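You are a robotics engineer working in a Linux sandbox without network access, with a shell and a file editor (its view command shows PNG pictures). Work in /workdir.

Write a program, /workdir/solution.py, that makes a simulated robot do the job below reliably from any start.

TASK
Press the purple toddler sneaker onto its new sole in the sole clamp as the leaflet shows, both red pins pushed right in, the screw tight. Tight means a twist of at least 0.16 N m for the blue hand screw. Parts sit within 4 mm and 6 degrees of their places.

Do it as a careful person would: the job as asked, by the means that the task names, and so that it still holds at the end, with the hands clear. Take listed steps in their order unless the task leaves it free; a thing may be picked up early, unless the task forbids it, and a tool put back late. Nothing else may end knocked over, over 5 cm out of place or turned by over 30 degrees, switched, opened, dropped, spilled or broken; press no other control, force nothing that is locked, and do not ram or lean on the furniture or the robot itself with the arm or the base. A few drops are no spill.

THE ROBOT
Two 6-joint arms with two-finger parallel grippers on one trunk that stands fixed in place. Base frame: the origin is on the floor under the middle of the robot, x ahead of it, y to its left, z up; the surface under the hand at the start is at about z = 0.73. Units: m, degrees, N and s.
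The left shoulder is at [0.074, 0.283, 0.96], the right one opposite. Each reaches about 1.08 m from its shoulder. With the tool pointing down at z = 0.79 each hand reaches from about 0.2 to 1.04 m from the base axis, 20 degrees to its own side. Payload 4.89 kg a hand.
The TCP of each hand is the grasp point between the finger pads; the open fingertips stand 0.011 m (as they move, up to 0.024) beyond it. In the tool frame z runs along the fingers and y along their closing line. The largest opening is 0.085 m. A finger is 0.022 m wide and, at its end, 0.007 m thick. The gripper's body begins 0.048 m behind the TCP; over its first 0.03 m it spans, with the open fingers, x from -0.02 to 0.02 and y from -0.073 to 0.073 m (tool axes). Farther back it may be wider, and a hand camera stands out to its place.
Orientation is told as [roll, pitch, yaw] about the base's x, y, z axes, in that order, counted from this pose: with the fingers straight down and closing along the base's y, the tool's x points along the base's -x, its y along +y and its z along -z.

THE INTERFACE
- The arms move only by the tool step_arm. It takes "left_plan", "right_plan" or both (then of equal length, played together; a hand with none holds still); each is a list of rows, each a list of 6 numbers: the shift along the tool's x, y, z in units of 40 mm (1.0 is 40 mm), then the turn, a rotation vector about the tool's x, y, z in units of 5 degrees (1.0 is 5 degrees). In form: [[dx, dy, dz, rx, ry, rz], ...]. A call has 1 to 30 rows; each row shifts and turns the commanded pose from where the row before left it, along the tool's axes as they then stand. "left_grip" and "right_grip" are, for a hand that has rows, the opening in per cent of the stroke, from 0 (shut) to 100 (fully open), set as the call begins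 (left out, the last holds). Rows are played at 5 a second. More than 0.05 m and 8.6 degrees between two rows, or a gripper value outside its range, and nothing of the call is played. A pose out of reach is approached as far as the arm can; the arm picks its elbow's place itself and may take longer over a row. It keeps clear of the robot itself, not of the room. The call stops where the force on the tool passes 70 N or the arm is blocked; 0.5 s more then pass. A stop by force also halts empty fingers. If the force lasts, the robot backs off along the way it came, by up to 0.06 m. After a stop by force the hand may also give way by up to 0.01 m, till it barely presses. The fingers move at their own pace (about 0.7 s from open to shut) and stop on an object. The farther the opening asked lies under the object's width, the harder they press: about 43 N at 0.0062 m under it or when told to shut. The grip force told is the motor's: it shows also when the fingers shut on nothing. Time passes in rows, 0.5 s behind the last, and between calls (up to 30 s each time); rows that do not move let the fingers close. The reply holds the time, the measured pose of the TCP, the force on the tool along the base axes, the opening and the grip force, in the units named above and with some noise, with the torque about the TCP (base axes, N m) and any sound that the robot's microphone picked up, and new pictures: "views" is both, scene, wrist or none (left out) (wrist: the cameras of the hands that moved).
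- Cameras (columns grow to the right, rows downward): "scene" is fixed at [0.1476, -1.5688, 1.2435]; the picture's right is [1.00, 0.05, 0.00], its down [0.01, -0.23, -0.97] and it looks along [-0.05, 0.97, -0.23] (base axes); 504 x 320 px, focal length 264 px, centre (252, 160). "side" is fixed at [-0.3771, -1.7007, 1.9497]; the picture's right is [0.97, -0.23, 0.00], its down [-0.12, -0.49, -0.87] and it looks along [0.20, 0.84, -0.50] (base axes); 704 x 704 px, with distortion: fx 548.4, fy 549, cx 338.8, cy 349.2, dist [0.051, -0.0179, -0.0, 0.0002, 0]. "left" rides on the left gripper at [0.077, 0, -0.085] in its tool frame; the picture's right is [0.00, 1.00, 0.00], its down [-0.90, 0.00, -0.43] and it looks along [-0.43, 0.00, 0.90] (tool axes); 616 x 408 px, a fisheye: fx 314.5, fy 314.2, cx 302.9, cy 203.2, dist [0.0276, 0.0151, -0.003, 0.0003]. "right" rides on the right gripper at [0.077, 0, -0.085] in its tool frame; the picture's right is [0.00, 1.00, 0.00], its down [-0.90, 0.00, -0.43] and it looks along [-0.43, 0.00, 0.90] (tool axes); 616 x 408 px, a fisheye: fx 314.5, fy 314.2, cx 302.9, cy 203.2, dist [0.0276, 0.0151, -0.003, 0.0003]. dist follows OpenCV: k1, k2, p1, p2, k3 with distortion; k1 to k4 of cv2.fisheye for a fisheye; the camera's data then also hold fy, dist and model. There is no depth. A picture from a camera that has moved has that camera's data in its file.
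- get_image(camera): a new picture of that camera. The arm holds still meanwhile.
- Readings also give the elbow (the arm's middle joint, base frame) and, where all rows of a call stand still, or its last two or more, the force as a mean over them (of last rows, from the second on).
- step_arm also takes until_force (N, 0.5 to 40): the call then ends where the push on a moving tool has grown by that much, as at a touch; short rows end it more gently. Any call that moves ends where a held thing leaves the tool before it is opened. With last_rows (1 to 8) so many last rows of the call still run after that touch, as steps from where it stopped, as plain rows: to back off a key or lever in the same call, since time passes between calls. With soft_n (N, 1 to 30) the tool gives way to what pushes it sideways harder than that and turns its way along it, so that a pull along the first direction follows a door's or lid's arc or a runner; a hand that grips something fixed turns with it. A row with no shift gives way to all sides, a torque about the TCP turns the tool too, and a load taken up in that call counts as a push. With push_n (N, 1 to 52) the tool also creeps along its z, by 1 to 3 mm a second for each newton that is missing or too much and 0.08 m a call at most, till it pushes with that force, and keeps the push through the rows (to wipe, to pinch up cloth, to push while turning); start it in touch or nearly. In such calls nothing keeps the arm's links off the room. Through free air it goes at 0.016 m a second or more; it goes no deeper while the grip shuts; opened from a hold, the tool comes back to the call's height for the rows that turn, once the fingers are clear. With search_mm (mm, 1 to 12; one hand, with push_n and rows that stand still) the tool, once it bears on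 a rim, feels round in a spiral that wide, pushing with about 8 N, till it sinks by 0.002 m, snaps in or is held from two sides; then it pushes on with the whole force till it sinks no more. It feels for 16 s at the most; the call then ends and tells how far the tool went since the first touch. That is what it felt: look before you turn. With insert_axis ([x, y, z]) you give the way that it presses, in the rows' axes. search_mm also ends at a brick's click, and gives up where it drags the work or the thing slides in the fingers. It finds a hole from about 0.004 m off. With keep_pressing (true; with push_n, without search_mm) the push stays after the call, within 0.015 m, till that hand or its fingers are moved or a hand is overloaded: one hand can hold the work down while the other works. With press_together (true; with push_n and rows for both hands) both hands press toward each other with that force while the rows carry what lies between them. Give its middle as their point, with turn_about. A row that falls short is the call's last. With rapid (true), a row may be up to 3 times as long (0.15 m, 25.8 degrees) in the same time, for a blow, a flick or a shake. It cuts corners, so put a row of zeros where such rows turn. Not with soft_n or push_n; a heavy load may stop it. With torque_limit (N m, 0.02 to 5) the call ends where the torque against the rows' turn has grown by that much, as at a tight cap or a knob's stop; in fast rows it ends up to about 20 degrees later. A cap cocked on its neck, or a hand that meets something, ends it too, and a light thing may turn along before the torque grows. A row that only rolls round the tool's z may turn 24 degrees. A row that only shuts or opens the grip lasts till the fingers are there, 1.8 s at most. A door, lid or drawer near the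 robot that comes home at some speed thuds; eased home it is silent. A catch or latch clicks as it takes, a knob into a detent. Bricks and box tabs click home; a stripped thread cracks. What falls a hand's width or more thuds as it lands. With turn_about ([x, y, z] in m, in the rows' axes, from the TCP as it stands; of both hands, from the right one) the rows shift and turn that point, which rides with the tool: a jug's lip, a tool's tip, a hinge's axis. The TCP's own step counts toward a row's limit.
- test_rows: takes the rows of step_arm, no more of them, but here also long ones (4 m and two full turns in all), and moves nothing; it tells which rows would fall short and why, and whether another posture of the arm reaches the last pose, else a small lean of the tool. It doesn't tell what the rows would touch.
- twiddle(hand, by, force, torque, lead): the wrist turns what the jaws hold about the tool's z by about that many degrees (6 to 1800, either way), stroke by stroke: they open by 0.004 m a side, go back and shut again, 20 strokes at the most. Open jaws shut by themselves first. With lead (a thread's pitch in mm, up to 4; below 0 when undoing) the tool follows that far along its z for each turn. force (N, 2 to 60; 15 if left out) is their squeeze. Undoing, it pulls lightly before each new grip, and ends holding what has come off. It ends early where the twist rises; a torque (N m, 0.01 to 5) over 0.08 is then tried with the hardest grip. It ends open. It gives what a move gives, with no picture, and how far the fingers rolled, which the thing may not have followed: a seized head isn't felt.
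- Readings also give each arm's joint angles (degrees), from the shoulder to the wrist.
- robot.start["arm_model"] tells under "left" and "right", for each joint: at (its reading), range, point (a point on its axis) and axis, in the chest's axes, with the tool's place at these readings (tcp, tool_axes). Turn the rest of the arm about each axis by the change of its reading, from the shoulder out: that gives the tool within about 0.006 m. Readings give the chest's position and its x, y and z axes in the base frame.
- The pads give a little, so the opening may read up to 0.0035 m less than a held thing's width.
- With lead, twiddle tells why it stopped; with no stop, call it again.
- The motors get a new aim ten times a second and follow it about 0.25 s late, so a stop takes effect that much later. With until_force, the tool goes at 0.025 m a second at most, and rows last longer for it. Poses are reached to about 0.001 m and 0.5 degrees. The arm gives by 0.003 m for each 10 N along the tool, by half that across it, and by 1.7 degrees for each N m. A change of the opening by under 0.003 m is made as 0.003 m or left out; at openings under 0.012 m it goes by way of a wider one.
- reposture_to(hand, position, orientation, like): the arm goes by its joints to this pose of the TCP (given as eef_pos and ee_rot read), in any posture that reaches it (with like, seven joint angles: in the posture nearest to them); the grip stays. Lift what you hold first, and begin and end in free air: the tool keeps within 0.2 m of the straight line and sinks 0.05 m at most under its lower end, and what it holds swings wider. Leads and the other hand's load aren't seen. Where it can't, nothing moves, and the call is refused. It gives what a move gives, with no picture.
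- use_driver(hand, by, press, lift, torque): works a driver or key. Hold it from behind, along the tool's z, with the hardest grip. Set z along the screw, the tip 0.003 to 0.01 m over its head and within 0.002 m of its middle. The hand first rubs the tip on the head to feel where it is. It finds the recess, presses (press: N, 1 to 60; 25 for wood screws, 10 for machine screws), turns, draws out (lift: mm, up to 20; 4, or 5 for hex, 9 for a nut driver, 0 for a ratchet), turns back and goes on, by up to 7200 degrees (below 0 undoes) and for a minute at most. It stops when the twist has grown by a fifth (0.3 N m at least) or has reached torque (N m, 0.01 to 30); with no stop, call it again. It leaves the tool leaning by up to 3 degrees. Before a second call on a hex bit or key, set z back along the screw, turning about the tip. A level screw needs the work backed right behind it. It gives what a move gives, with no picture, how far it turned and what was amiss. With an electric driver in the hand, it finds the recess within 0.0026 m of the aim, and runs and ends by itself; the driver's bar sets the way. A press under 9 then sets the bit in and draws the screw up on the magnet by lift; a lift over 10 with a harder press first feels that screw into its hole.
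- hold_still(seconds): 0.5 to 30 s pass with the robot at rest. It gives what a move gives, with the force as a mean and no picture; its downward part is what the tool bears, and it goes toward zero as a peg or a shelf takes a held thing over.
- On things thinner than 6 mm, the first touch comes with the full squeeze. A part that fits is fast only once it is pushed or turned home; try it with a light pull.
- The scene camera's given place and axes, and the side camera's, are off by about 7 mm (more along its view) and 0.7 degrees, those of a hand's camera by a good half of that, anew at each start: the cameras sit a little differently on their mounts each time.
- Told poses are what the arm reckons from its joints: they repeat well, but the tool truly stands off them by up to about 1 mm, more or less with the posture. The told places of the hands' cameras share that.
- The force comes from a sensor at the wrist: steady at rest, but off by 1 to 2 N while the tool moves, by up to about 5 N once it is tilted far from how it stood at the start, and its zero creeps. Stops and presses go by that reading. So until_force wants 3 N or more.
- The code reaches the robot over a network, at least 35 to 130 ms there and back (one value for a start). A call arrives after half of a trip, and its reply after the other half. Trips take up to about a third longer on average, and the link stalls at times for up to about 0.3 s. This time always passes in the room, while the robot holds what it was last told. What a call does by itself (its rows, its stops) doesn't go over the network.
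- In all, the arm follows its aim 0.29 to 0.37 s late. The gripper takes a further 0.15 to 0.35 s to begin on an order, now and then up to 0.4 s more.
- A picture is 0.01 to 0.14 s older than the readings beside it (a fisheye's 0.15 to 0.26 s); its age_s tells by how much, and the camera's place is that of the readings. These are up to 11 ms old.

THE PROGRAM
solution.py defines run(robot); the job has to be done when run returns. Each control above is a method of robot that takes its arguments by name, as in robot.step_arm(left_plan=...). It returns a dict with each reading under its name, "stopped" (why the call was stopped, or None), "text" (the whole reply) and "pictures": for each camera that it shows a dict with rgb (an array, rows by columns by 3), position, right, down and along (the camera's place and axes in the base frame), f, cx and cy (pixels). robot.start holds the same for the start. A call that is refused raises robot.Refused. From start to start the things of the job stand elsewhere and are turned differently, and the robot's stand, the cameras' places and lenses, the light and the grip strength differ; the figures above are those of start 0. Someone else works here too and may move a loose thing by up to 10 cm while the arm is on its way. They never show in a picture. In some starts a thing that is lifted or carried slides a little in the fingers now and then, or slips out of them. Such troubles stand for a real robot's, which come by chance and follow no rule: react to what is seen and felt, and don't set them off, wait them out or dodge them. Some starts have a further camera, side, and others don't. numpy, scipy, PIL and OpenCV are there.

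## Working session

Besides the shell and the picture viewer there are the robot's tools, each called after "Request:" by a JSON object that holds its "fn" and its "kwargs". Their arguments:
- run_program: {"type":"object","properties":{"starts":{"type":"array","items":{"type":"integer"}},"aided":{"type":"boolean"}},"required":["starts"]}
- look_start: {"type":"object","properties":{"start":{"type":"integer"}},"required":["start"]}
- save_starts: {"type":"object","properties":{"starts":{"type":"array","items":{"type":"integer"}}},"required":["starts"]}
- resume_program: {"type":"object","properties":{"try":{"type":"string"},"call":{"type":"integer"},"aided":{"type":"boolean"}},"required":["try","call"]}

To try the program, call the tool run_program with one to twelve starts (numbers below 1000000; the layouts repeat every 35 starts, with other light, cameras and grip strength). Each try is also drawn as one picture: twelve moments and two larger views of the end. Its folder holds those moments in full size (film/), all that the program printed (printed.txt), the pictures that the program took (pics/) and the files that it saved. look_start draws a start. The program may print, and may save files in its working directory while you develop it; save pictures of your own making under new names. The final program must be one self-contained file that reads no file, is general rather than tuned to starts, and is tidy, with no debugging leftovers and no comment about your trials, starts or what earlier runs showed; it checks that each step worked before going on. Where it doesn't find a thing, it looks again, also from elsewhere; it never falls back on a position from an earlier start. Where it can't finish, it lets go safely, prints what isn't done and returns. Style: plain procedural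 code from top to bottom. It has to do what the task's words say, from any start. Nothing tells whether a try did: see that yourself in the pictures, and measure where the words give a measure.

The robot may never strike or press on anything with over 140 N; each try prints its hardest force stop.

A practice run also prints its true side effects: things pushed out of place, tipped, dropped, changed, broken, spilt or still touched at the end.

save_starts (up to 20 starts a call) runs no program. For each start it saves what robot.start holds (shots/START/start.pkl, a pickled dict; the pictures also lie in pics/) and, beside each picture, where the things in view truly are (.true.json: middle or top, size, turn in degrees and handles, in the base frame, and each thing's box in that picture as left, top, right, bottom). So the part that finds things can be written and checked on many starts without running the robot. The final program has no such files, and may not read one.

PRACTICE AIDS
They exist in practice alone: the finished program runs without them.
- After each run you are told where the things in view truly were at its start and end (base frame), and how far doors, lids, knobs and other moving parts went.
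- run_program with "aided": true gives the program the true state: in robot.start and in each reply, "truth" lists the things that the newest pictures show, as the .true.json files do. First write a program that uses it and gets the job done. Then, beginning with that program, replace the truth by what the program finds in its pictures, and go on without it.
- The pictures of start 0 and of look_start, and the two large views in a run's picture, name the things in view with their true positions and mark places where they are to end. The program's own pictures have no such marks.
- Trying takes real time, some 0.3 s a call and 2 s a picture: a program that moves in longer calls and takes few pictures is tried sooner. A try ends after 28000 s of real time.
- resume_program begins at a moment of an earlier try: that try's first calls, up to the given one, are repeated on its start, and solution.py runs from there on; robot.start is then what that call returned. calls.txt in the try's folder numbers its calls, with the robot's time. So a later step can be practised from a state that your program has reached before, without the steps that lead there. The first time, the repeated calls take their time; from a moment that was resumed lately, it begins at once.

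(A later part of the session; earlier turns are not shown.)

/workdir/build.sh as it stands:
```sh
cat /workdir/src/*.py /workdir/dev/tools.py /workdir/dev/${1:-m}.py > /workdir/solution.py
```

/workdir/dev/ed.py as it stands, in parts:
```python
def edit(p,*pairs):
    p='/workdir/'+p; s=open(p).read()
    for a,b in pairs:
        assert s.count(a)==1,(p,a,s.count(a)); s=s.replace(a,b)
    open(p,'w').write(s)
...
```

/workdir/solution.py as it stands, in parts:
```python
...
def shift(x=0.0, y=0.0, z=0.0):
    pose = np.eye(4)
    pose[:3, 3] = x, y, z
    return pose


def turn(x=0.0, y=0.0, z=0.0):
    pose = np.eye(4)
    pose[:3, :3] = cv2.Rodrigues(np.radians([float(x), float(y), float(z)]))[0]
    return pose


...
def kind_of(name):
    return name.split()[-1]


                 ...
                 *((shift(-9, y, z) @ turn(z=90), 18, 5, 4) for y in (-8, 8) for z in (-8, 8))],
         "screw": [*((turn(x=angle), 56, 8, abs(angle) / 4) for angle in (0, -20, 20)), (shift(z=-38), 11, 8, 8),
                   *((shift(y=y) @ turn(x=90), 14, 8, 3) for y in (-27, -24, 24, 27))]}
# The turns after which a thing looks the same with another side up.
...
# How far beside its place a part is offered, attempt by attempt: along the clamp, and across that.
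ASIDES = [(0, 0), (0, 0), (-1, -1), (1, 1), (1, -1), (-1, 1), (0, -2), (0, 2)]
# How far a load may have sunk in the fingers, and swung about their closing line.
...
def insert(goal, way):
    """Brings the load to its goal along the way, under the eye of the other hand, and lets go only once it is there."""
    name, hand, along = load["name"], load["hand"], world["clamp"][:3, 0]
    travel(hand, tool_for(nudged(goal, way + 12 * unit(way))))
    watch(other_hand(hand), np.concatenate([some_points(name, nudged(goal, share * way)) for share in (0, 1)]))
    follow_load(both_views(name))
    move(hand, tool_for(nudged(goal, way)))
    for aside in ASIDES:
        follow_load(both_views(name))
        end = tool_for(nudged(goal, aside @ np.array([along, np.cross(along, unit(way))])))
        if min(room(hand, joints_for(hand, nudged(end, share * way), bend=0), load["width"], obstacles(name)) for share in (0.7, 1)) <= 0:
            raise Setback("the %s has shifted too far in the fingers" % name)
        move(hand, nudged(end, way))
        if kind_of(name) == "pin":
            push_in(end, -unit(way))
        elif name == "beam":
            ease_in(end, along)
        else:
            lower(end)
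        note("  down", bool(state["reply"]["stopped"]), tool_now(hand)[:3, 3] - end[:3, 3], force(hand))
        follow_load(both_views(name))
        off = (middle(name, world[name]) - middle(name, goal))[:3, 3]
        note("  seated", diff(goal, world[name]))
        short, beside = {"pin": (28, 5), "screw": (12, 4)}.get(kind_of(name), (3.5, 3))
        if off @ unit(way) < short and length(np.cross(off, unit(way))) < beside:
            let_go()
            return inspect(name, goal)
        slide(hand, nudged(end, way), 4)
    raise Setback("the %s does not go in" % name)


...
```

```bash
cd /workdir && for d in runs/031_*; do echo $d; awk '/plan block/{p=1} /SNAP beam/{p=0} p' $d/notes.txt | grep -E "plan|load|down|seated|after" | tail -5 | sed 's/array//g; s/  */ /g' | cut -c1-110; done
```

```text
runs/031_start58
[c170 v59] load 0.51 1.00 [-0.03 0.1 -0.05 -0.1 0.1 0.22] 26.80
[c173 v59] down True [ 0.7 -0.85 0.91] [-0.3 -0.1 1.3]
[c175 v61] load 0.40 1.00 [-0.92 -0.33 0.51 -0.25 0.23 0.05] 26.80
[c175 v61] seated [-2.15 -1.09 1.41 -0.31 0.53 0.17]
[c179 v63] after 0.43 [ 0.06 -0.83 -0.01 -0.2 -0.33 0.1 ] []
runs/031_start62
[c150 v57] load 0.42 1.00 [ 0.09 -0.04 0.35 -0.03 -0.23 0.07] 26.80
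[c153 v57] down True [ 0.51 1.35 -0.26] [ 0.9 -2.8 0.8]
[c155 v59] load 0.34 1.00 [ 1.14 0.36 0.16 0.47 -0.75 -0.04] 26.80
[c155 v59] seated [ 0.01 0.58 -0.11 0.24 -0.93 -0.01]
[c159 v61] after 0.45 [ 0.15 0.18 0.04 -0.01 -0.59 -0.2 ] []
runs/031_start68
[c165 v59] load 0.45 1.00 [ 0.31 -0.12 -0.12 -0.05 -0.19 0.27] 26.90
[c168 v59] down True [ 0.14 0.34 -0.54] [-0.2 0.7 1.1]
[c170 v61] load 0.35 1.00 [-0.1 -0.49 0.22 -0.46 0.42 0.33] 26.90
[c170 v61] seated [ 0.1 -0.05 -0.33 -0.1 0.52 0.65]
[c174 v63] after 0.45 [-1. 0.2 -0.08 -0.26 0.7 -0.41] []
runs/031_start69
[c170 v59] load 0.41 1.00 [-0.26 0.03 -0.14 0.12 -0.01 0.03] 26.70
[c173 v59] down True [ 0.5 -0.63 -0.32] [-0.5 0.4 1.4]
[c175 v61] load 0.30 1.00 [-0.58 -0.08 0.29 -0.2 0.92 0.24] 26.70
[c175 v61] seated [-1.56 -0.13 -0.03 0.08 1.12 0.16]
[c179 v63] after 0.46 [-2.41 0.01 0.43 0.39 1.64 -0.13] []
runs/031_start70
[c139 v53] load 0.54 1.00 [-0.35 -0.12 -0.17 0.01 0.08 0.13] 26.70
[c142 v53] down True [-0.08 0.99 0.59] [ 0.1 -1.4 1.2]
[c144 v55] load 0.48 1.00 [-0.32 0.78 0.14 0.37 0.6 -0.03] 26.70
[c144 v55] seated [ 0.42 0.77 0.83 0.3 0.71 -0.08]
[c148 v57] after 0.44 [ 0.3 0.16 0.52 -0.19 0.4 0.22] []
runs/031_start71
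[c137 v53] load 0.42 1.00 [-0.04 -0.16 0.01 -0.06 -0.11 -0.14] 26.70
[c140 v53] down True [ 0.1 -0.73 -0.14] [-0.6 -0.5 -1.5]
[c142 v55] load 0.32 1.00 [ 0.68 0.18 0.48 0.33 -0.78 0.06] 26.70
[c142 v55] seated [ 1.31 0.67 0.64 0.54 -0.77 -0.32]
[c146 v57] after 0.50 [ 1.71 0.58 0.46 0.69 -1.08 -0.06] []
runs/031_start72
[c191 v68] load 0.46 1.00 [-0.36 0.12 -0.02 0.1 0.15 0.53] 26.70
[c194 v68] down True [ 0.7 -0.03 -0.1 ] [-1.2 -0.2 0.3]
[c196 v70] load 0.39 1.00 [ 0.44 0.65 -0. 0.75 -0.7 0.37] 26.70
[c196 v70] seated [ 0.44 1.36 -0.1 0.76 -0.59 0.57]
[c200 v72] after 0.50 [ 1.7 1.16 0.34 0.62 -1.03 0.21] []
runs/031_start73
[c142 v53] load 0.44 1.00 [ 0.18 -0.06 0.01 0.14 0.15 0.15] 26.70
[c145 v53] down True [0.77 1.6 0.1 ] [-0.4 -0.2 0.7]
[c147 v55] load 0.31 1.00 [-1.48 0.2 0.08 -0.41 1.06 0.1 ] 26.70
[c147 v55] seated [ 0.32 -0.72 0.18 -0.53 0.9 0.3 ]
[c151 v57] after 0.52 [-0.38 -0.82 0.39 -0.29 1.34 -0.34] []
runs/031_start74
[c159 v59] load 0.45 1.00 [ 0.14 -0.31 -0.92 -0.19 -0.15 -0.05] 26.70
[c162 v59] down True [ 0.61 0.39 -0.11] [ 0.2 -0.4 1.3]
[c164 v61] load 0.36 1.00 [-0.94 -0.68 0.03 -0.47 1.11 0.46] 26.70
[c164 v61] seated [-0.11 -1.47 0.03 -0.6 0.78 0.38]
[c168 v63] after 0.38 [-0.6 -0.68 0.38 0.05 0.79 -0.56] []
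runs/031_start75
[c138 v53] load 0.44 1.00 [ 0.03 -0.05 0.07 -0.1 -0.01 -0.14] 26.90
[c141 v53] down True [-0.53 1.39 0.55] [ 1.5 -0.2 2.1]
[c143 v55] load 0.44 1.00 [ 1.87 0.24 0.38 -0.12 -0.7 0.68] 26.90
[c143 v55] seated [ 3.24 0.46 1.03 -0.34 -0.68 0.51]
[c147 v57] after 0.39 [ 2.87 -0.25 0.06 -0.75 -0.58 0.8 ] []
runs/031_start76
[c141 v53] load 0.49 1.00 [ 0.27 -0.1 -0.33 -0.13 0.08 0.18] 26.80
[c144 v53] down True [-0.99 0.88 0.81] [-0.4 -0.6 0.3]
[c146 v55] load 0.49 1.00 [ 0.6 0.7 0.15 0.4 -0.45 -0.06] 26.80
[c146 v55] seated [ 1.31 1.9 1.05 0.53 -0.34 0.32]
[c150 v57] after 0.41 [ 1.89 1.53 0.18 -0.37 -0.34 -0.25] []
runs/031_start77
[c142 v53] load 0.50 1.00 [ 0.16 -0.07 -0.12 -0.01 0.23 -0.14] 26.80
[c145 v53] down True [-0.64 -0.42 0.78] [ 0.9 0. -0.9]
[c147 v55] load 0.43 1.00 [ 0.73 0.43 0.23 0.15 -0.03 0.29] 26.80
[c147 v55] seated [ 0.19 1.28 1.21 0.34 0.07 -0.01]
[c151 v57] after 0.39 [ 0.18 0.85 0.1 -0.64 -0.24 -0.26] []
```

```bash
cd /workdir && python - <<'E'
exec(open('dev/ed.py').read())
edit('50_plan',('''[*((turn(x=angle), 56, 8, abs(angle) / 4) for angle in (0, -20, 20)), (shift(z=-38), 11, 8, 8),
                   *((shift(y=y)''','''[(shift(), 56, 8, 0), (shift(z=-38), 11, 8, 8), (shift(z=-50), 9, 8, 12),
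                   *((shift(y=y)'''))
edit('60_moves',('ASIDES = [(0, 0), (0, 0), (-1, -1)','ASIDES = [(0, 0), (0, 0), (0, 0), (-1, -1)'),
 ('    for aside in ASIDES:','    for attempt, aside in enumerate(ASIDES):'),
 ('.get(kind_of(name), (3.5, 3))','.get(kind_of(name), (3.5, min(3, 1.8 + 0.6 * attempt)))'))
E
cat dev/ed.py; sh build.sh m; grep -n "ASIDES\|\"screw\": \[(shift()" solution.py
```

```text
def edit(p,*pairs):
    p='/workdir/'+p; s=open(p).read()
    for a,b in pairs:
        assert s.count(a)==1,(p,a,s.count(a)); s=s.replace(a,b)
    open(p,'w').write(s)
def func(p,name,new):
    import re
    p='/workdir/'+p; s=open(p).read(); m=re.search(r'^def %s\(.*?(?=^\S|\Z)'%name,s,re.S|re.M); assert m,name
    open(p,'w').write(s[:m.start()]+(new.strip('\n')+'\n\n\n' if new else '')+s[m.end():])
1316:ASIDES = [(0, 0), (0, 0), (-1, -1), (1, 1), (1, -1), (-1, 1), (0, -2), (0, 2)]
1497:    for aside in ASIDES:Traceback (most recent call last):
  File "<stdin>", line 2, in <module>
  File "<string>", line 2, in edit
FileNotFoundError: [Errno 2] No such file or directory: '/workdir/50_plan'
```

```bash
cd /workdir && python - <<'E'
exec(open('dev/ed.py').read())
edit('src/50_plan.py',('''[*((turn(x=angle), 56, 8, abs(angle) / 4) for angle in (0, -20, 20)), (shift(z=-38), 11, 8, 8),
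                   *((shift(y=y)''','''[(shift(), 56, 8, 0), (shift(z=-38), 11, 8, 8), (shift(z=-50), 9, 8, 14),
                   *((shift(y=y)'''))
edit('src/60_moves.py',('ASIDES = [(0, 0), (0, 0), (-1, -1)','ASIDES = [(0, 0), (0, 0), (0, 0), (-1, -1)'),
 ('    for aside in ASIDES:','    for attempt, aside in enumerate(ASIDES):'),
 ('.get(kind_of(name), (3.5, 3))','.get(kind_of(name), (3.5, min(3, 1.8 + 0.6 * attempt)))'))
E
sh build.sh m; grep -n "ASIDES\|\"screw\": \[(shift()" solution.py
```

```text
815:         "screw": [(shift(), 56, 8, 0), (shift(z=-38), 11, 8, 8), (shift(z=-50), 9, 8, 14),
1316:ASIDES = [(0, 0), (0, 0), (0, 0), (-1, -1), (1, 1), (1, -1), (-1, 1), (0, -2), (0, 2)]
1497:    for attempt, aside in enumerate(ASIDES):
```

Request:
{"fn": "run_program", "kwargs": {"starts": [41,111,110,78,79,80,81,82,83,84,85,86]}}

```text
start 41: the program ran to its end; ended at 1104 s after 363 calls; force stops 0; side effects: none; picture: runs/032_start41/film.png
truly, at the start (base frame, m): shaped foam pad middle [0.88, 0.351, 0.735], turned -164.0 degrees; small white sole middle [0.787, 0.196, 0.735], turned -2.0 degrees; purple toddler sneaker middle [0.921, -0.223, 0.758], turned 21.0 degrees; wooden pressing block middle [0.803, -0.361, 0.765], turned -59.0 degrees; cross beam middle [0.698, 0.003, 0.745], turned -85.0 degrees; red lock pin middle [0.782, 0.103, 0.739], turned -42.0 degrees; red lock pin middle [0.762, -0.188, 0.739], turned 147.0 degrees; blue hand screw middle [1.07, -0.241, 0.742], turned 159.0 degrees; small polishing brush middle [0.74, 0.465, 0.741], turned 0.0 degrees; blue kit box right front ear middle [0.702, 0.581, 0.731], turned to -0.0 degrees (shut 90.0, open 0.0); blue kit box right side middle [0.793, 0.581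, 0.731], turned to 0.0 degrees (shut 90.0, open 0.0)
truly, at the end (base frame, m): shaped foam pad middle [0.86, -0.019, 0.751], turned -90.0 degrees; small white sole middle [0.861, -0.02, 0.761], turned -90.0 degrees; purple toddler sneaker middle [0.86, -0.02, 0.794], turned -91.0 degrees; wooden pressing block middle [0.86, 0.02, 0.809], turned -89.0 degrees; cross beam middle [0.86, -0.021, 0.869], turned -90.0 degrees; red lock pin middle [0.856, 0.099, 0.865], turned -90.0 degrees; red lock pin middle [0.855, -0.141, 0.865], turned -90.0 degrees; blue hand screw middle [0.86, 0.02, 0.881], turned -171.0 degrees; small polishing brush middle [0.74, 0.465, 0.741], turned 0.0 degrees; blue kit box right front ear middle [0.702, 0.581, 0.731], turned to -0.0 degrees (shut 90.0, open 0.0); blue kit box inner wall middle [0.653, 0.7, 0.731], turned to 0.0 degrees (shut 90.0, open 0.0); blue kit box wall top middle [0.678, 0.7, 0.731], turned to -0.0 degrees (shut 90.0, open 0.0); blue kit box front wall middle [0.704, 0.7, 0.731], turned to -0.0 degrees (shut 90.0, open 0.0); blue kit box right side middle [0.793, 0.581, 0.731], turned to 0.0 degrees (shut 90.0, open 0.0)
truly, parts that move: blue kit box right front ear turns from 90 (shut) to 0 (open) degrees: -0 at the start, -0 to -0 on the way, -0 at the end; blue kit box right side turns from 90 (shut) to 0 (open) degrees: 0 at the start, 0 to 0 on the way, 0 at the end; blue kit box inner wall turns from 90 (shut) to 0 (open) degrees: 0 at the start, 0 to 0 on the way, 0 at the end; blue kit box wall top turns from 90 (shut) to 0 (open) degrees: -0 at the start, -0 to -0 on the way, -0 at the end; blue kit box front wall turns from 90 (shut) to 0 (open) degrees: -0 at the start, -0 to -0 on the way, -0 at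 the end; blue kit box right back ear turns from 90 (shut) to 0 (open) degrees: 0 at the start, 0 to 0 on the way, 0 at the end; blue kit box right lid wing turns from 90 (shut) to 0 (open) degrees: 0 at the start, 0 to 0 on the way, 0 at the end; blue kit box back wall turns from 90 (shut) to 0 (open) degrees: -0 at the start, -0 to -0 on the way, -0 at the end
Done: the sneaker is pressed onto its sole, both pins are in and the screw is tight.

start 111: the program ran to its end; ended at 1112 s after 367 calls; force stops 0; side effects: none; picture: runs/032_start111/film.png
truly, at the start (base frame, m): shaped foam pad middle [0.88, 0.351, 0.735], turned -164.0 degrees; small white sole middle [0.787, 0.196, 0.735], turned -2.0 degrees; purple toddler sneaker middle [0.921, -0.223, 0.758], turned 21.0 degrees; wooden pressing block middle [0.803, -0.361, 0.765], turned -59.0 degrees; cross beam middle [0.698, 0.003, 0.745], turned -85.0 degrees; red lock pin middle [0.782, 0.103, 0.739], turned -42.0 degrees; red lock pin middle [0.762, -0.188, 0.739], turned 147.0 degrees; blue hand screw middle [1.07, -0.241, 0.742], turned 159.0 degrees
truly, at the end (base frame, m): shaped foam pad middle [0.861, -0.019, 0.751], turned -91.0 degrees; small white sole middle [0.861, -0.02, 0.761], turned -90.0 degrees; purple toddler sneaker middle [0.861, -0.02, 0.794], turned -92.0 degrees; wooden pressing block middle [0.86, 0.02, 0.809], turned -89.0 degrees; cross beam middle [0.86, -0.02, 0.869], turned -90.0 degrees; red lock pin middle [0.856, 0.1, 0.865], turned -90.0 degrees; red lock pin middle [0.855, -0.14, 0.865], turned -90.0 degrees; blue hand screw middle [0.86, 0.021, 0.881], turned -171.0 degrees; small polishing brush middle [0.74, 0.465, 0.741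], turned 0.0 degrees; blue kit box inner wall middle [0.653, 0.7, 0.731], turned to 0.0 degrees (shut 90.0, open 0.0); blue kit box front wall middle [0.704, 0.7, 0.731], turned to -0.0 degrees (shut 90.0, open 0.0); blue kit box right side middle [0.793, 0.581, 0.731], turned to 0.0 degrees (shut 90.0, open 0.0)
truly, parts that move: blue kit box right front ear turns from 90 (shut) to 0 (open) degrees: -0 at the start, -0 to -0 on the way, -0 at the end; blue kit box inner wall turns from 90 (shut) to 0 (open) degrees: 0 at the start, 0 to 0 on the way, 0 at the end; blue kit box wall top turns from 90 (shut) to 0 (open) degrees: -0 at the start, -0 to -0 on the way, -0 at the end; blue kit box front wall turns from 90 (shut) to 0 (open) degrees: -0 at the start, -0 to -0 on the way, -0 at the end; blue kit box right side turns from 90 (shut) to 0 (open) degrees: 0 at the start, 0 to 0 on the way, 0 at the end; blue kit box right back ear turns from 90 (shut) to 0 (open) degrees: 0 at the start, 0 to 0 on the way, 0 at the end; blue kit box right lid wing turns from 90 (shut) to 0 (open) degrees: 0 at the start, 0 to 0 on the way, 0 at the end; blue kit box back wall turns from 90 (shut) to 0 (open) degrees: -0 at the start, -0 to -0 on the way, -0 at the end
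Done: the sneaker is pressed onto its sole, both pins are in and the screw is tight.

start 110: the program ran to its end; ended at 1123 s after 360 calls; force stops 0; side effects: none; picture: runs/032_start110/film.png
truly, at the start (base frame, m): shaped foam pad middle [0.768, 0.379, 0.735], turned -47.0 degrees; small white sole middle [0.812, 0.233, 0.735], turned 4.0 degrees; purple toddler sneaker middle [0.806, -0.167, 0.758], turned -4.0 degrees; wooden pressing block middle [0.966, -0.28, 0.765], turned 20.0 degrees; cross beam middle [0.703, 0.041, 0.745], turned -90.0 degrees; red lock pin middle [0.755, 0.096, 0.739], turned -166.0 degrees; red lock pin middle [0.637, -0.013, 0.739], turned 116.0 degrees; blue hand screw middle [0.83, -0.299, 0.742], turned 161.0 degrees; small polishing brush middle [0.74, 0.515, 0.741], turned 0.0 degrees
truly, at the end (base frame, m): shaped foam pad middle [0.861, 0.031, 0.751], turned -90.0 degrees; small white sole middle [0.86, 0.03, 0.761], turned -90.0 degrees; purple toddler sneaker middle [0.86, 0.032, 0.794], turned -92.0 degrees; wooden pressing block middle [0.859, 0.072, 0.809], turned 90.0 degrees; cross beam middle [0.86, 0.029, 0.869], turned -90.0 degrees; red lock pin middle [0.855, -0.091, 0.865], turned -90.0 degrees; red lock pin middle [0.855, 0.149, 0.865], turned -90.0 degrees; blue hand screw middle [0.86, 0.07, 0.881], turned 100.0 degrees; small polishing brush middle [0.74, 0.515, 0.741], turned 0.0 degrees; blue kit box right front ear middle [0.702, 0.631, 0.731], turned to -0.0 degrees (shut 90.0, open 0.0); blue kit box inner wall middle [0.653, 0.75, 0.731], turned to 0.0 degrees (shut 90.0, open 0.0); blue kit box right side middle [0.793, 0.631, 0.731], turned to 0.0 degrees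 (shut 90.0, open 0.0); blue kit box wall top middle [0.678, 0.75, 0.731], turned to -0.0 degrees (shut 90.0, open 0.0); blue kit box front wall middle [0.704, 0.75, 0.731], turned to -0.0 degrees (shut 90.0, open 0.0)
truly, parts that move: blue kit box right front ear turns from 90 (shut) to 0 (open) degrees: -0 at the start, -0 to -0 on the way, -0 at the end; blue kit box inner wall turns from 90 (shut) to 0 (open) degrees: 0 at the start, 0 to 0 on the way, 0 at the end; blue kit box right side turns from 90 (shut) to 0 (open) degrees: 0 at the start, 0 to 0 on the way, 0 at the end; blue kit box wall top turns from 90 (shut) to 0 (open) degrees: -0 at the start, -0 to -0 on the way, -0 at the end; blue kit box front wall turns from 90 (shut) to 0 (open) degrees: -0 at the start, -0 to -0 on the way, -0 at the end; blue kit box right back ear turns from 90 (shut) to 0 (open) degrees: 0 at the start, 0 to 0 on the way, 0 at the end; blue kit box right lid wing turns from 90 (shut) to 0 (open) degrees: 0 at the start, 0 to 0 on the way, 0 at the end
Done: the sneaker is pressed onto its sole, both pins are in and the screw is tight.

start 78: the program ran to its end; ended at 992 s after 340 calls; force stops 0; side effects: none; picture: runs/032_start78/film.png
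truly, at the start (base frame, m): shaped foam pad middle [0.762, 0.351, 0.735], turned -159.0 degrees; small white sole middle [0.744, 0.175, 0.735], turned 15.0 degrees; purple toddler sneaker middle [0.754, -0.235, 0.758], turned -6.0 degrees; wooden pressing block middle [0.895, -0.219, 0.765], turned 161.0 degrees; cross beam middle [0.726, -0.03, 0.745], turned 71.0 degrees; red lock pin middle [0.602, 0.114, 0.739], turned 23.0 degrees; red lock pin middle [0.634, -0.068, 0.739], turned -5.0 degrees; blue hand screw middle [0.962, -0.328, 0.742], turned 121.0 degrees
truly, at the end (base frame, m): shaped foam pad middle [0.86, -0.019, 0.751], turned -91.0 degrees; small white sole middle [0.861, -0.019, 0.761], turned -90.0 degrees; purple toddler sneaker middle [0.86, -0.02, 0.794], turned -91.0 degrees; wooden pressing block middle [0.859, 0.021, 0.809], turned 90.0 degrees; cross beam middle [0.859, -0.021, 0.869], turned -90.0 degrees; red lock pin middle [0.855, 0.1, 0.865], turned -90.0 degrees; red lock pin middle [0.855, -0.14, 0.865], turned -90.0 degrees; blue hand screw middle [0.86, 0.02, 0.881], turned -170.0 degrees; small polishing brush middle [0.74, 0.465, 0.741], turned 0.0 degrees; blue kit box right front ear middle [0.702, 0.581, 0.731], turned to -0.0 degrees (shut 90.0, open 0.0); blue kit box inner wall middle [0.653, 0.7, 0.731], turned to 0.0 degrees (shut 90.0, open 0.0); blue kit box front wall middle [0.704, 0.7, 0.731], turned to -0.0 degrees (shut 90.0, open 0.0); blue kit box right side middle [0.793, 0.581, 0.731], turned to 0.0 degrees (shut 90.0, open 0.0)
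truly, parts that move: blue kit box right front ear turns from 90 (shut) to 0 (open) degrees: -0 at the start, -0 to -0 on the way, -0 at the end; blue kit box inner wall turns from 90 (shut) to 0 (open) degrees: 0 at the start, 0 to 0 on the way, 0 at the end; blue kit box wall top turns from 90 (shut) to 0 (open) degrees: -0 at the start, -0 to -0 on the way, -0 at the end; blue kit box front wall turns from 90 (shut) to 0 (open) degrees: -0 at the start, -0 to -0 on the way, -0 at the end; blue kit box right side turns from 90 (shut) to 0 (open) degrees: 0 at the start, 0 to 0 on the way, 0 at the end; blue kit box right back ear turns from 90 (shut) to 0 (open) degrees: 0 at the start, 0 to 0 on the way, 0 at the end; blue kit box right lid wing turns from 90 (shut) to 0 (open) degrees: 0 at the start, 0 to 0 on the way, 0 at the end; blue kit box back wall turns from 90 (shut) to 0 (open) degrees: -0 at the start, -0 to -0 on the way, -0 at the end
Done: the sneaker is pressed onto its sole, both pins are in and the screw is tight.

start 79: the program ran to its end; ended at 1306 s after 455 calls; force stops 0; side effects: none; picture: runs/032_start79/film.png
truly, at the start (base frame, m): shaped foam pad middle [0.76, 0.336, 0.735], turned 14.0 degrees; small white sole middle [0.791, 0.193, 0.735], turned -1.0 degrees; purple toddler sneaker middle [0.699, -0.256, 0.758], turned -140.0 degrees; wooden pressing block middle [0.885, -0.215, 0.765], turned 111.0 degrees; cross beam middle [0.712, 0.01, 0.745], turned -92.0 degrees; red lock pin middle [0.644, 0.079, 0.739], turned -115.0 degrees; red lock pin middle [0.645, -0.087, 0.739], turned -41.0 degrees; blue hand screw middle [0.831, -0.398, 0.742], turned -177.0 degrees
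truly, at the end (base frame, m): shaped foam pad middle [0.861, -0.02, 0.751], turned -90.0 degrees; small white sole middle [0.86, -0.019, 0.761], turned -89.0 degrees; purple toddler sneaker middle [0.86, -0.02, 0.794], turned -92.0 degrees; wooden pressing block middle [0.861, 0.021, 0.809], turned 90.0 degrees; cross beam middle [0.86, -0.02, 0.869], turned -90.0 degrees; red lock pin middle [0.855, 0.1, 0.865], turned -90.0 degrees; red lock pin middle [0.855, -0.14, 0.865], turned -90.0 degrees; blue hand screw middle [0.86, 0.021, 0.881], turned 97.0 degrees; small polishing brush middle [0.74, 0.465, 0.741], turned 0.0 degrees; blue kit box right front ear middle [0.702, 0.581, 0.731], turned to -0.0 degrees (shut 90.0, open 0.0); blue kit box inner wall middle [0.653, 0.7, 0.731], turned to 0.0 degrees (shut 90.0, open 0.0); blue kit box wall top middle [0.678, 0.7, 0.731], turned to -0.0 degrees (shut 90.0, open 0.0); blue kit box front wall middle [0.704, 0.7, 0.731], turned to -0.0 degrees (shut 90.0, open 0.0); blue kit box right side middle [0.793, 0.581, 0.731], turned to 0.0 degrees (shut 90.0, open 0.0)
truly, parts that move: blue kit box right front ear turns from 90 (shut) to 0 (open) degrees: -0 at the start, -0 to -0 on the way, -0 at the end; blue kit box inner wall turns from 90 (shut) to 0 (open) degrees: 0 at the start, 0 to 0 on the way, 0 at the end; blue kit box wall top turns from 90 (shut) to 0 (open) degrees: -0 at the start, -0 to -0 on the way, -0 at the end; blue kit box front wall turns from 90 (shut) to 0 (open) degrees: -0 at the start, -0 to -0 on the way, -0 at the end; blue kit box right side turns from 90 (shut) to 0 (open) degrees: 0 at the start, 0 to 0 on the way, 0 at the end; blue kit box right back ear turns from 90 (shut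) to 0 (open) degrees: 0 at the start, 0 to 0 on the way, 0 at the end; blue kit box right lid wing turns from 90 (shut) to 0 (open) degrees: 0 at the start, 0 to 0 on the way, 0 at the end
Done: the sneaker is pressed onto its sole, both pins are in and the screw is tight.

start 80: the program ran to its end; ended at 1067 s after 358 calls; force stops 0; side effects: none; picture: runs/032_start80/film.png
truly, at the start (base frame, m): shaped foam pad middle [0.746, 0.384, 0.735], turned -179.0 degrees; small white sole middle [0.825, 0.232, 0.735], turned 22.0 degrees; purple toddler sneaker middle [0.795, -0.219, 0.758], turned 0.0 degrees; wooden pressing block middle [0.636, -0.279, 0.765], turned -68.0 degrees; cross beam middle [0.77, -0.029, 0.745], turned -94.0 degrees; red lock pin middle [0.653, 0.159, 0.739], turned -122.0 degrees; red lock pin middle [0.653, -0.106, 0.739], turned -14.0 degrees; blue hand screw middle [0.808, -0.382, 0.742], turned 117.0 degrees
truly, at the end (base frame, m): shaped foam pad middle [0.86, -0.019, 0.751], turned -91.0 degrees; small white sole middle [0.861, -0.02, 0.761], turned -90.0 degrees; purple toddler sneaker middle [0.86, -0.02, 0.794], turned -91.0 degrees; wooden pressing block middle [0.859, 0.021, 0.809], turned -89.0 degrees; cross beam middle [0.86, -0.019, 0.869], turned -90.0 degrees; red lock pin middle [0.855, 0.1, 0.865], turned -90.0 degrees; red lock pin middle [0.855, -0.14, 0.865], turned -90.0 degrees; blue hand screw middle [0.86, 0.022, 0.881], turned 68.0 degrees; small polishing brush middle [0.74, 0.465, 0.741], turned 0.0 degrees; blue kit box inner wall middle [0.653, 0.7, 0.731], turned to 0.0 degrees (shut 90.0, open 0.0); blue kit box front wall middle [0.704, 0.7, 0.731], turned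 to -0.0 degrees (shut 90.0, open 0.0); blue kit box right side middle [0.793, 0.581, 0.731], turned to 0.0 degrees (shut 90.0, open 0.0)
truly, parts that move: blue kit box right front ear turns from 90 (shut) to 0 (open) degrees: -0 at the start, -0 to -0 on the way, -0 at the end; blue kit box inner wall turns from 90 (shut) to 0 (open) degrees: 0 at the start, 0 to 0 on the way, 0 at the end; blue kit box wall top turns from 90 (shut) to 0 (open) degrees: -0 at the start, -0 to -0 on the way, -0 at the end; blue kit box front wall turns from 90 (shut) to 0 (open) degrees: -0 at the start, -0 to -0 on the way, -0 at the end; blue kit box right side turns from 90 (shut) to 0 (open) degrees: 0 at the start, 0 to 0 on the way, 0 at the end; blue kit box right back ear turns from 90 (shut) to 0 (open) degrees: 0 at the start, 0 to 0 on the way, 0 at the end; blue kit box right lid wing turns from 90 (shut) to 0 (open) degrees: 0 at the start, 0 to 0 on the way, 0 at the end; blue kit box back wall turns from 90 (shut) to 0 (open) degrees: -0 at the start, -0 to -0 on the way, -0 at the end
Done: the sneaker is pressed onto its sole, both pins are in and the screw is tight.

start 81: the program ran to its end; ended at 1385 s after 439 calls; force stops 0; side effects: none; picture: runs/032_start81/film.png
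truly, at the start (base frame, m): shaped foam pad middle [0.778, 0.342, 0.735], turned -27.0 degrees; small white sole middle [0.8, 0.185, 0.735], turned 0.0 degrees; purple toddler sneaker middle [0.766, -0.251, 0.758], turned 20.0 degrees; wooden pressing block middle [0.972, -0.24, 0.765], turned 68.0 degrees; cross beam middle [0.747, -0.022, 0.745], turned -89.0 degrees; red lock pin middle [0.662, 0.033, 0.739], turned 82.0 degrees; red lock pin middle [0.662, -0.037, 0.739], turned 74.0 degrees; blue hand screw middle [1.069, -0.29, 0.742], turned -6.0 degrees; small polishing brush middle [0.74, 0.465, 0.741], turned 0.0 degrees
truly, at the end (base frame, m): shaped foam pad middle [0.86, -0.02, 0.751], turned -91.0 degrees; small white sole middle [0.861, -0.02, 0.761], turned -90.0 degrees; purple toddler sneaker middle [0.862, -0.02, 0.794], turned -90.0 degrees; wooden pressing block middle [0.86, 0.021, 0.809], turned 90.0 degrees; cross beam middle [0.86, -0.02, 0.869], turned -90.0 degrees; red lock pin middle [0.855, 0.1, 0.865], turned 90.0 degrees; red lock pin middle [0.855, -0.14, 0.865], turned -90.0 degrees; blue hand screw middle [0.86, 0.021, 0.881], turned 70.0 degrees; small polishing brush middle [0.74, 0.465, 0.741], turned 0.0 degrees; blue kit box right front ear middle [0.702, 0.581, 0.731], turned to -0.0 degrees (shut 90.0, open 0.0); blue kit box inner wall middle [0.653, 0.7, 0.731], turned to 0.0 degrees (shut 90.0, open 0.0); blue kit box wall top middle [0.678, 0.7, 0.731], turned to -0.0 degrees (shut 90.0, open 0.0); blue kit box front wall middle [0.704, 0.7, 0.731], turned to -0.0 degrees (shut 90.0, open 0.0); blue kit box right side middle [0.793, 0.581, 0.731], turned to 0.0 degrees (shut 90.0, open 0.0)
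truly, parts that move: blue kit box right front ear turns from 90 (shut) to 0 (open) degrees: -0 at the start, -0 to -0 on the way, -0 at the end; blue kit box inner wall turns from 90 (shut) to 0 (open) degrees: 0 at the start, 0 to 0 on the way, 0 at the end; blue kit box wall top turns from 90 (shut) to 0 (open) degrees: -0 at the start, -0 to -0 on the way, -0 at the end; blue kit box front wall turns from 90 (shut) to 0 (open) degrees: -0 at the start, -0 to -0 on the way, -0 at the end; blue kit box right side turns from 90 (shut) to 0 (open) degrees: 0 at the start, 0 to 0 on the way, 0 at the end; blue kit box right back ear turns from 90 (shut) to 0 (open) degrees: 0 at the start, 0 to 0 on the way, 0 at the end; blue kit box right lid wing turns from 90 (shut) to 0 (open) degrees: 0 at the start, 0 to 0 on the way, 0 at the end
Done: the sneaker is pressed onto its sole, both pins are in and the screw is tight.

start 82: the program ran to its end; ended at 1085 s after 398 calls; force stops 0; side effects: none; picture: runs/032_start82/film.png
truly, at the start (base frame, m): shaped foam pad middle [0.786, 0.343, 0.735], turned -165.0 degrees; small white sole middle [0.884, 0.203, 0.735], turned -159.0 degrees; purple toddler sneaker middle [0.83, -0.221, 0.758], turned 4.0 degrees; wooden pressing block middle [0.684, -0.33, 0.765], turned -78.0 degrees; cross beam middle [0.682, -0.031, 0.745], turned -84.0 degrees; red lock pin middle [0.662, 0.151, 0.739], turned 71.0 degrees; red lock pin middle [0.652, -0.218, 0.739], turned -178.0 degrees; blue hand screw middle [0.997, -0.311, 0.742], turned -121.0 degrees
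truly, at the end (base frame, m): shaped foam pad middle [0.86, -0.02, 0.751], turned -91.0 degrees; small white sole middle [0.86, -0.02, 0.761], turned -90.0 degrees; purple toddler sneaker middle [0.861, -0.02, 0.794], turned -90.0 degrees; wooden pressing block middle [0.859, 0.02, 0.809], turned -89.0 degrees; cross beam middle [0.86, -0.02, 0.869], turned -90.0 degrees; red lock pin middle [0.856, 0.1, 0.865], turned -90.0 degrees; red lock pin middle [0.855, -0.14, 0.865], turned -90.0 degrees; blue hand screw middle [0.86, 0.021, 0.881], turned 98.0 degrees; small polishing brush middle [0.74, 0.465, 0.741], turned 0.0 degrees; blue kit box right front ear middle [0.702, 0.581, 0.731], turned to -0.0 degrees (shut 90.0, open 0.0); blue kit box inner wall middle [0.653, 0.7, 0.731], turned to 0.0 degrees (shut 90.0, open 0.0); blue kit box wall top middle [0.678, 0.7, 0.731], turned to -0.0 degrees (shut 90.0, open 0.0); blue kit box front wall middle [0.704, 0.7, 0.731], turned to -0.0 degrees (shut 90.0, open 0.0); blue kit box right side middle [0.793, 0.581, 0.731], turned to 0.0 degrees (shut 90.0, open 0.0)
truly, parts that move: blue kit box right front ear turns from 90 (shut) to 0 (open) degrees: -0 at the start, -0 to -0 on the way, -0 at the end; blue kit box inner wall turns from 90 (shut) to 0 (open) degrees: 0 at the start, 0 to 0 on the way, 0 at the end; blue kit box wall top turns from 90 (shut) to 0 (open) degrees: -0 at the start, -0 to -0 on the way, -0 at the end; blue kit box front wall turns from 90 (shut) to 0 (open) degrees: -0 at the start, -0 to -0 on the way, -0 at the end; blue kit box right side turns from 90 (shut) to 0 (open) degrees: 0 at the start, 0 to 0 on the way, 0 at the end; blue kit box right back ear turns from 90 (shut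) to 0 (open) degrees: 0 at the start, 0 to 0 on the way, 0 at the end; blue kit box right lid wing turns from 90 (shut) to 0 (open) degrees: 0 at the start, 0 to 0 on the way, 0 at the end; blue kit box back wall turns from 90 (shut) to 0 (open) degrees: -0 at the start, -0 to -0 on the way, -0 at the end
Done: the sneaker is pressed onto its sole, both pins are in and the screw is tight.

start 83: the program ran to its end; ended at 1184 s after 403 calls; force stops 0; side effects: none; picture: runs/032_start83/film.png
truly, at the start (base frame, m): shaped foam pad middle [0.959, 0.288, 0.735], turned -82.0 degrees; small white sole middle [0.8, 0.135, 0.735], turned 0.0 degrees; purple toddler sneaker middle [0.753, -0.287, 0.758], turned -10.0 degrees; wooden pressing block middle [0.652, -0.164, 0.765], turned -31.0 degrees; cross beam middle [0.746, -0.075, 0.745], turned -90.0 degrees; red lock pin middle [0.759, 0.234, 0.739], turned -107.0 degrees; red lock pin middle [0.686, -0.034, 0.739], turned -19.0 degrees; blue hand screw middle [0.776, -0.379, 0.742], turned 92.0 degrees
truly, at the end (base frame, m): shaped foam pad middle [0.861, -0.071, 0.751], turned -91.0 degrees; small white sole middle [0.861, -0.07, 0.761], turned -90.0 degrees; purple toddler sneaker middle [0.861, -0.071, 0.794], turned -91.0 degrees; wooden pressing block middle [0.86, -0.028, 0.809], turned -89.0 degrees; cross beam middle [0.86, -0.071, 0.869], turned -90.0 degrees; red lock pin middle [0.855, 0.049, 0.865], turned -90.0 degrees; red lock pin middle [0.855, -0.191, 0.865], turned -90.0 degrees; blue hand screw middle [0.86, -0.03, 0.881], turned 70.0 degrees; blue kit box right front ear middle [0.702, 0.531, 0.731], turned to -0.0 degrees (shut 90.0, open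 0.0); blue kit box inner wall middle [0.653, 0.65, 0.731], turned to 0.0 degrees (shut 90.0, open 0.0); small polishing brush middle [0.74, 0.415, 0.741], turned 0.0 degrees; blue kit box front wall middle [0.704, 0.65, 0.731], turned to -0.0 degrees (shut 90.0, open 0.0); blue kit box right side middle [0.793, 0.531, 0.731], turned to 0.0 degrees (shut 90.0, open 0.0); blue kit box middle [0.793, 0.65, 0.731], turned -90.0 degrees
truly, parts that move: blue kit box right front ear turns from 90 (shut) to 0 (open) degrees: -0 at the start, -0 to -0 on the way, -0 at the end; blue kit box inner wall turns from 90 (shut) to 0 (open) degrees: 0 at the start, 0 to 0 on the way, 0 at the end; blue kit box wall top turns from 90 (shut) to 0 (open) degrees: -0 at the start, -0 to -0 on the way, -0 at the end; blue kit box front wall turns from 90 (shut) to 0 (open) degrees: -0 at the start, -0 to -0 on the way, -0 at the end; blue kit box right side turns from 90 (shut) to 0 (open) degrees: 0 at the start, 0 to 0 on the way, 0 at the end; blue kit box left front ear turns from 90 (shut) to 0 (open) degrees: -0 at the start, -0 to -0 on the way, -0 at the end; blue kit box right back ear turns from 90 (shut) to 0 (open) degrees: 0 at the start, 0 to 0 on the way, 0 at the end; blue kit box right lid wing turns from 90 (shut) to 0 (open) degrees: 0 at the start, 0 to 0 on the way, 0 at the end
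Done: the sneaker is pressed onto its sole, both pins are in and the screw is tight.

start 84: the program ran to its end; ended at 1070 s after 353 calls; force stops 0; side effects: none; picture: runs/032_start84/film.png
truly, at the start (base frame, m): shaped foam pad middle [0.916, 0.352, 0.735], turned -1.0 degrees; small white sole middle [0.856, 0.193, 0.735], turned -8.0 degrees; purple toddler sneaker middle [0.798, -0.278, 0.758], turned -69.0 degrees; wooden pressing block middle [0.96, -0.155, 0.765], turned 19.0 degrees; cross beam middle [0.678, -0.038, 0.745], turned 85.0 degrees; red lock pin middle [0.749, 0.056, 0.739], turned 149.0 degrees; red lock pin middle [0.659, -0.278, 0.739], turned -145.0 degrees; blue hand screw middle [0.977, -0.279, 0.742], turned 14.0 degrees; small polishing brush middle [0.74, 0.465, 0.741], turned 0.0 degrees; blue kit box right front ear middle [0.702, 0.581, 0.731], turned to -0.0 degrees (shut 90.0, open 0.0); blue kit box right side middle [0.793, 0.581, 0.731], turned to 0.0 degrees (shut 90.0, open 0.0)
truly, at the end (base frame, m): shaped foam pad middle [0.86, -0.02, 0.751], turned -90.0 degrees; small white sole middle [0.86, -0.02, 0.761], turned -90.0 degrees; purple toddler sneaker middle [0.86, -0.02, 0.794], turned -91.0 degrees; wooden pressing block middle [0.859, 0.021, 0.809], turned 91.0 degrees; cross beam middle [0.86, -0.021, 0.869], turned -90.0 degrees; red lock pin middle [0.855, 0.1, 0.865], turned -90.0 degrees; red lock pin middle [0.855, -0.141, 0.865], turned -90.0 degrees; blue hand screw middle [0.86, 0.02, 0.881], turned 99.0 degrees; small polishing brush middle [0.74, 0.465, 0.741], turned 0.0 degrees; blue kit box right front ear middle [0.702, 0.581, 0.731], turned to -0.0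 degrees (shut 90.0, open 0.0); blue kit box inner wall middle [0.653, 0.7, 0.731], turned to 0.0 degrees (shut 90.0, open 0.0); blue kit box wall top middle [0.678, 0.7, 0.731], turned to -0.0 degrees (shut 90.0, open 0.0); blue kit box front wall middle [0.704, 0.7, 0.731], turned to -0.0 degrees (shut 90.0, open 0.0); blue kit box right side middle [0.793, 0.581, 0.731], turned to 0.0 degrees (shut 90.0, open 0.0)
truly, parts that move: blue kit box right front ear turns from 90 (shut) to 0 (open) degrees: -0 at the start, -0 to -0 on the way, -0 at the end; blue kit box right side turns from 90 (shut) to 0 (open) degrees: 0 at the start, 0 to 0 on the way, 0 at the end; blue kit box inner wall turns from 90 (shut) to 0 (open) degrees: 0 at the start, 0 to 0 on the way, 0 at the end; blue kit box wall top turns from 90 (shut) to 0 (open) degrees: -0 at the start, -0 to -0 on the way, -0 at the end; blue kit box front wall turns from 90 (shut) to 0 (open) degrees: -0 at the start, -0 to -0 on the way, -0 at the end; blue kit box right back ear turns from 90 (shut) to 0 (open) degrees: 0 at the start, 0 to 0 on the way, 0 at the end; blue kit box right lid wing turns from 90 (shut) to 0 (open) degrees: 0 at the start, 0 to 0 on the way, 0 at the end; blue kit box back wall turns from 90 (shut) to 0 (open) degrees: -0 at the start, -0 to -0 on the way, -0 at the end
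Done: the sneaker is pressed onto its sole, both pins are in and the screw is tight.

start 85: the program ran to its end; ended at 1006 s after 342 calls; force stops 0; side effects: none; picture: runs/032_start85/film.png
truly, at the start (base frame, m): shaped foam pad middle [0.91, 0.417, 0.735], turned 18.0 degrees; small white sole middle [0.807, 0.174, 0.735], turned 7.0 degrees; purple toddler sneaker middle [0.766, -0.21, 0.758], turned 173.0 degrees; wooden pressing block middle [0.736, -0.313, 0.765], turned -48.0 degrees; cross beam middle [0.808, 0.268, 0.745], turned 174.0 degrees; red lock pin middle [0.646, 0.18, 0.739], turned 3.0 degrees; red lock pin middle [0.7, -0.038, 0.739], turned -142.0 degrees; blue hand screw middle [0.989, -0.143, 0.742], turned 173.0 degrees
truly, at the end (base frame, m): shaped foam pad middle [0.86, -0.02, 0.751], turned -91.0 degrees; small white sole middle [0.86, -0.021, 0.761], turned -90.0 degrees; purple toddler sneaker middle [0.86, -0.02, 0.794], turned -91.0 degrees; wooden pressing block middle [0.86, 0.02, 0.809], turned -89.0 degrees; cross beam middle [0.86, -0.021, 0.869], turned -90.0 degrees; red lock pin middle [0.855, 0.099, 0.865], turned -90.0 degrees; red lock pin middle [0.855, -0.14, 0.865], turned -90.0 degrees; blue hand screw middle [0.86, 0.02, 0.881], turned 97.0 degrees; small polishing brush middle [0.74, 0.465, 0.741], turned 0.0 degrees; blue kit box inner wall middle [0.653, 0.7, 0.731], turned to 0.0 degrees (shut 90.0, open 0.0); blue kit box front wall middle [0.704, 0.7, 0.731], turned to -0.0 degrees (shut 90.0, open 0.0); blue kit box right side middle [0.793, 0.581, 0.731], turned to 0.0 degrees (shut 90.0, open 0.0)
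truly, parts that move: blue kit box right front ear turns from 90 (shut) to 0 (open) degrees: -0 at the start, -0 to -0 on the way, -0 at the end; blue kit box inner wall turns from 90 (shut) to 0 (open) degrees: 0 at the start, 0 to 0 on the way, 0 at the end; blue kit box wall top turns from 90 (shut) to 0 (open) degrees: -0 at the start, -0 to -0 on the way, -0 at the end; blue kit box front wall turns from 90 (shut) to 0 (open) degrees: -0 at the start, -0 to -0 on the way, -0 at the end; blue kit box right side turns from 90 (shut) to 0 (open) degrees: 0 at the start, 0 to 0 on the way, 0 at the end; blue kit box right back ear turns from 90 (shut) to 0 (open) degrees: 0 at the start, 0 to 0 on the way, 0 at the end; blue kit box right lid wing turns from 90 (shut) to 0 (open) degrees: 0 at the start, 0 to 0 on the way, 0 at the end; blue kit box back wall turns from 90 (shut) to 0 (open) degrees: -0 at the start, -0 to -0 on the way, -0 at the end
Done: the sneaker is pressed onto its sole, both pins are in and the screw is tight.

start 86: the program ran to its end; ended at 1039 s after 362 calls; force stops 0; side effects: none; picture: runs/032_start86/film.png
truly, at the start (base frame, m): shaped foam pad middle [0.856, 0.342, 0.735], turned -178.0 degrees; small white sole middle [0.882, 0.2, 0.735], turned -8.0 degrees; purple toddler sneaker middle [0.788, -0.213, 0.758], turned 2.0 degrees; wooden pressing block middle [0.962, -0.134, 0.765], turned 95.0 degrees; cross beam middle [0.74, -0.019, 0.745], turned -82.0 degrees; red lock pin middle [0.652, -0.056, 0.739], turned -118.0 degrees; red lock pin middle [0.662, -0.358, 0.739], turned -154.0 degrees; blue hand screw middle [0.777, -0.319, 0.742], turned 67.0 degrees; left cream footbed middle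 [0.875, -0.51, 0.734], turned 0.0 degrees
truly, at the end (base frame, m): shaped foam pad middle [0.86, -0.019, 0.751], turned -91.0 degrees; small white sole middle [0.86, -0.021, 0.761], turned -90.0 degrees; purple toddler sneaker middle [0.86, -0.02, 0.794], turned -91.0 degrees; wooden pressing block middle [0.859, 0.021, 0.809], turned 90.0 degrees; cross beam middle [0.86, -0.021, 0.869], turned -90.0 degrees; red lock pin middle [0.855, 0.099, 0.865], turned -90.0 degrees; red lock pin middle [0.855, -0.141, 0.865], turned -90.0 degrees; blue hand screw middle [0.86, 0.02, 0.881], turned 59.0 degrees; small polishing brush middle [0.74, 0.465, 0.741], turned 0.0 degrees; blue kit box right front ear middle [0.702, 0.581, 0.731], turned to -0.0 degrees (shut 90.0, open 0.0); blue kit box inner wall middle [0.653, 0.7, 0.731], turned to 0.0 degrees (shut 90.0, open 0.0); blue kit box front wall middle [0.704, 0.7, 0.731], turned to -0.0 degrees (shut 90.0, open 0.0); blue kit box right side middle [0.793, 0.581, 0.731], turned to 0.0 degrees (shut 90.0, open 0.0)
truly, parts that move: blue kit box right front ear turns from 90 (shut) to 0 (open) degrees: -0 at the start, -0 to -0 on the way, -0 at the end; blue kit box inner wall turns from 90 (shut) to 0 (open) degrees: 0 at the start, 0 to 0 on the way, 0 at the end; blue kit box wall top turns from 90 (shut) to 0 (open) degrees: -0 at the start, -0 to -0 on the way, -0 at the end; blue kit box front wall turns from 90 (shut) to 0 (open) degrees: -0 at the start, -0 to -0 on the way, -0 at the end; blue kit box right side turns from 90 (shut) to 0 (open) degrees: 0 at the start, 0 to 0 on the way, 0 at the end; blue kit box right back ear turns from 90 (shut) to 0 (open) degrees: 0 at the start, 0 to 0 on the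 way, 0 at the end; blue kit box right lid wing turns from 90 (shut) to 0 (open) degrees: 0 at the start, 0 to 0 on the way, 0 at the end; blue kit box back wall turns from 90 (shut) to 0 (open) degrees: -0 at the start, -0 to -0 on the way, -0 at the end
Done: the sneaker is pressed onto its sole, both pins are in and the screw is tight.
```

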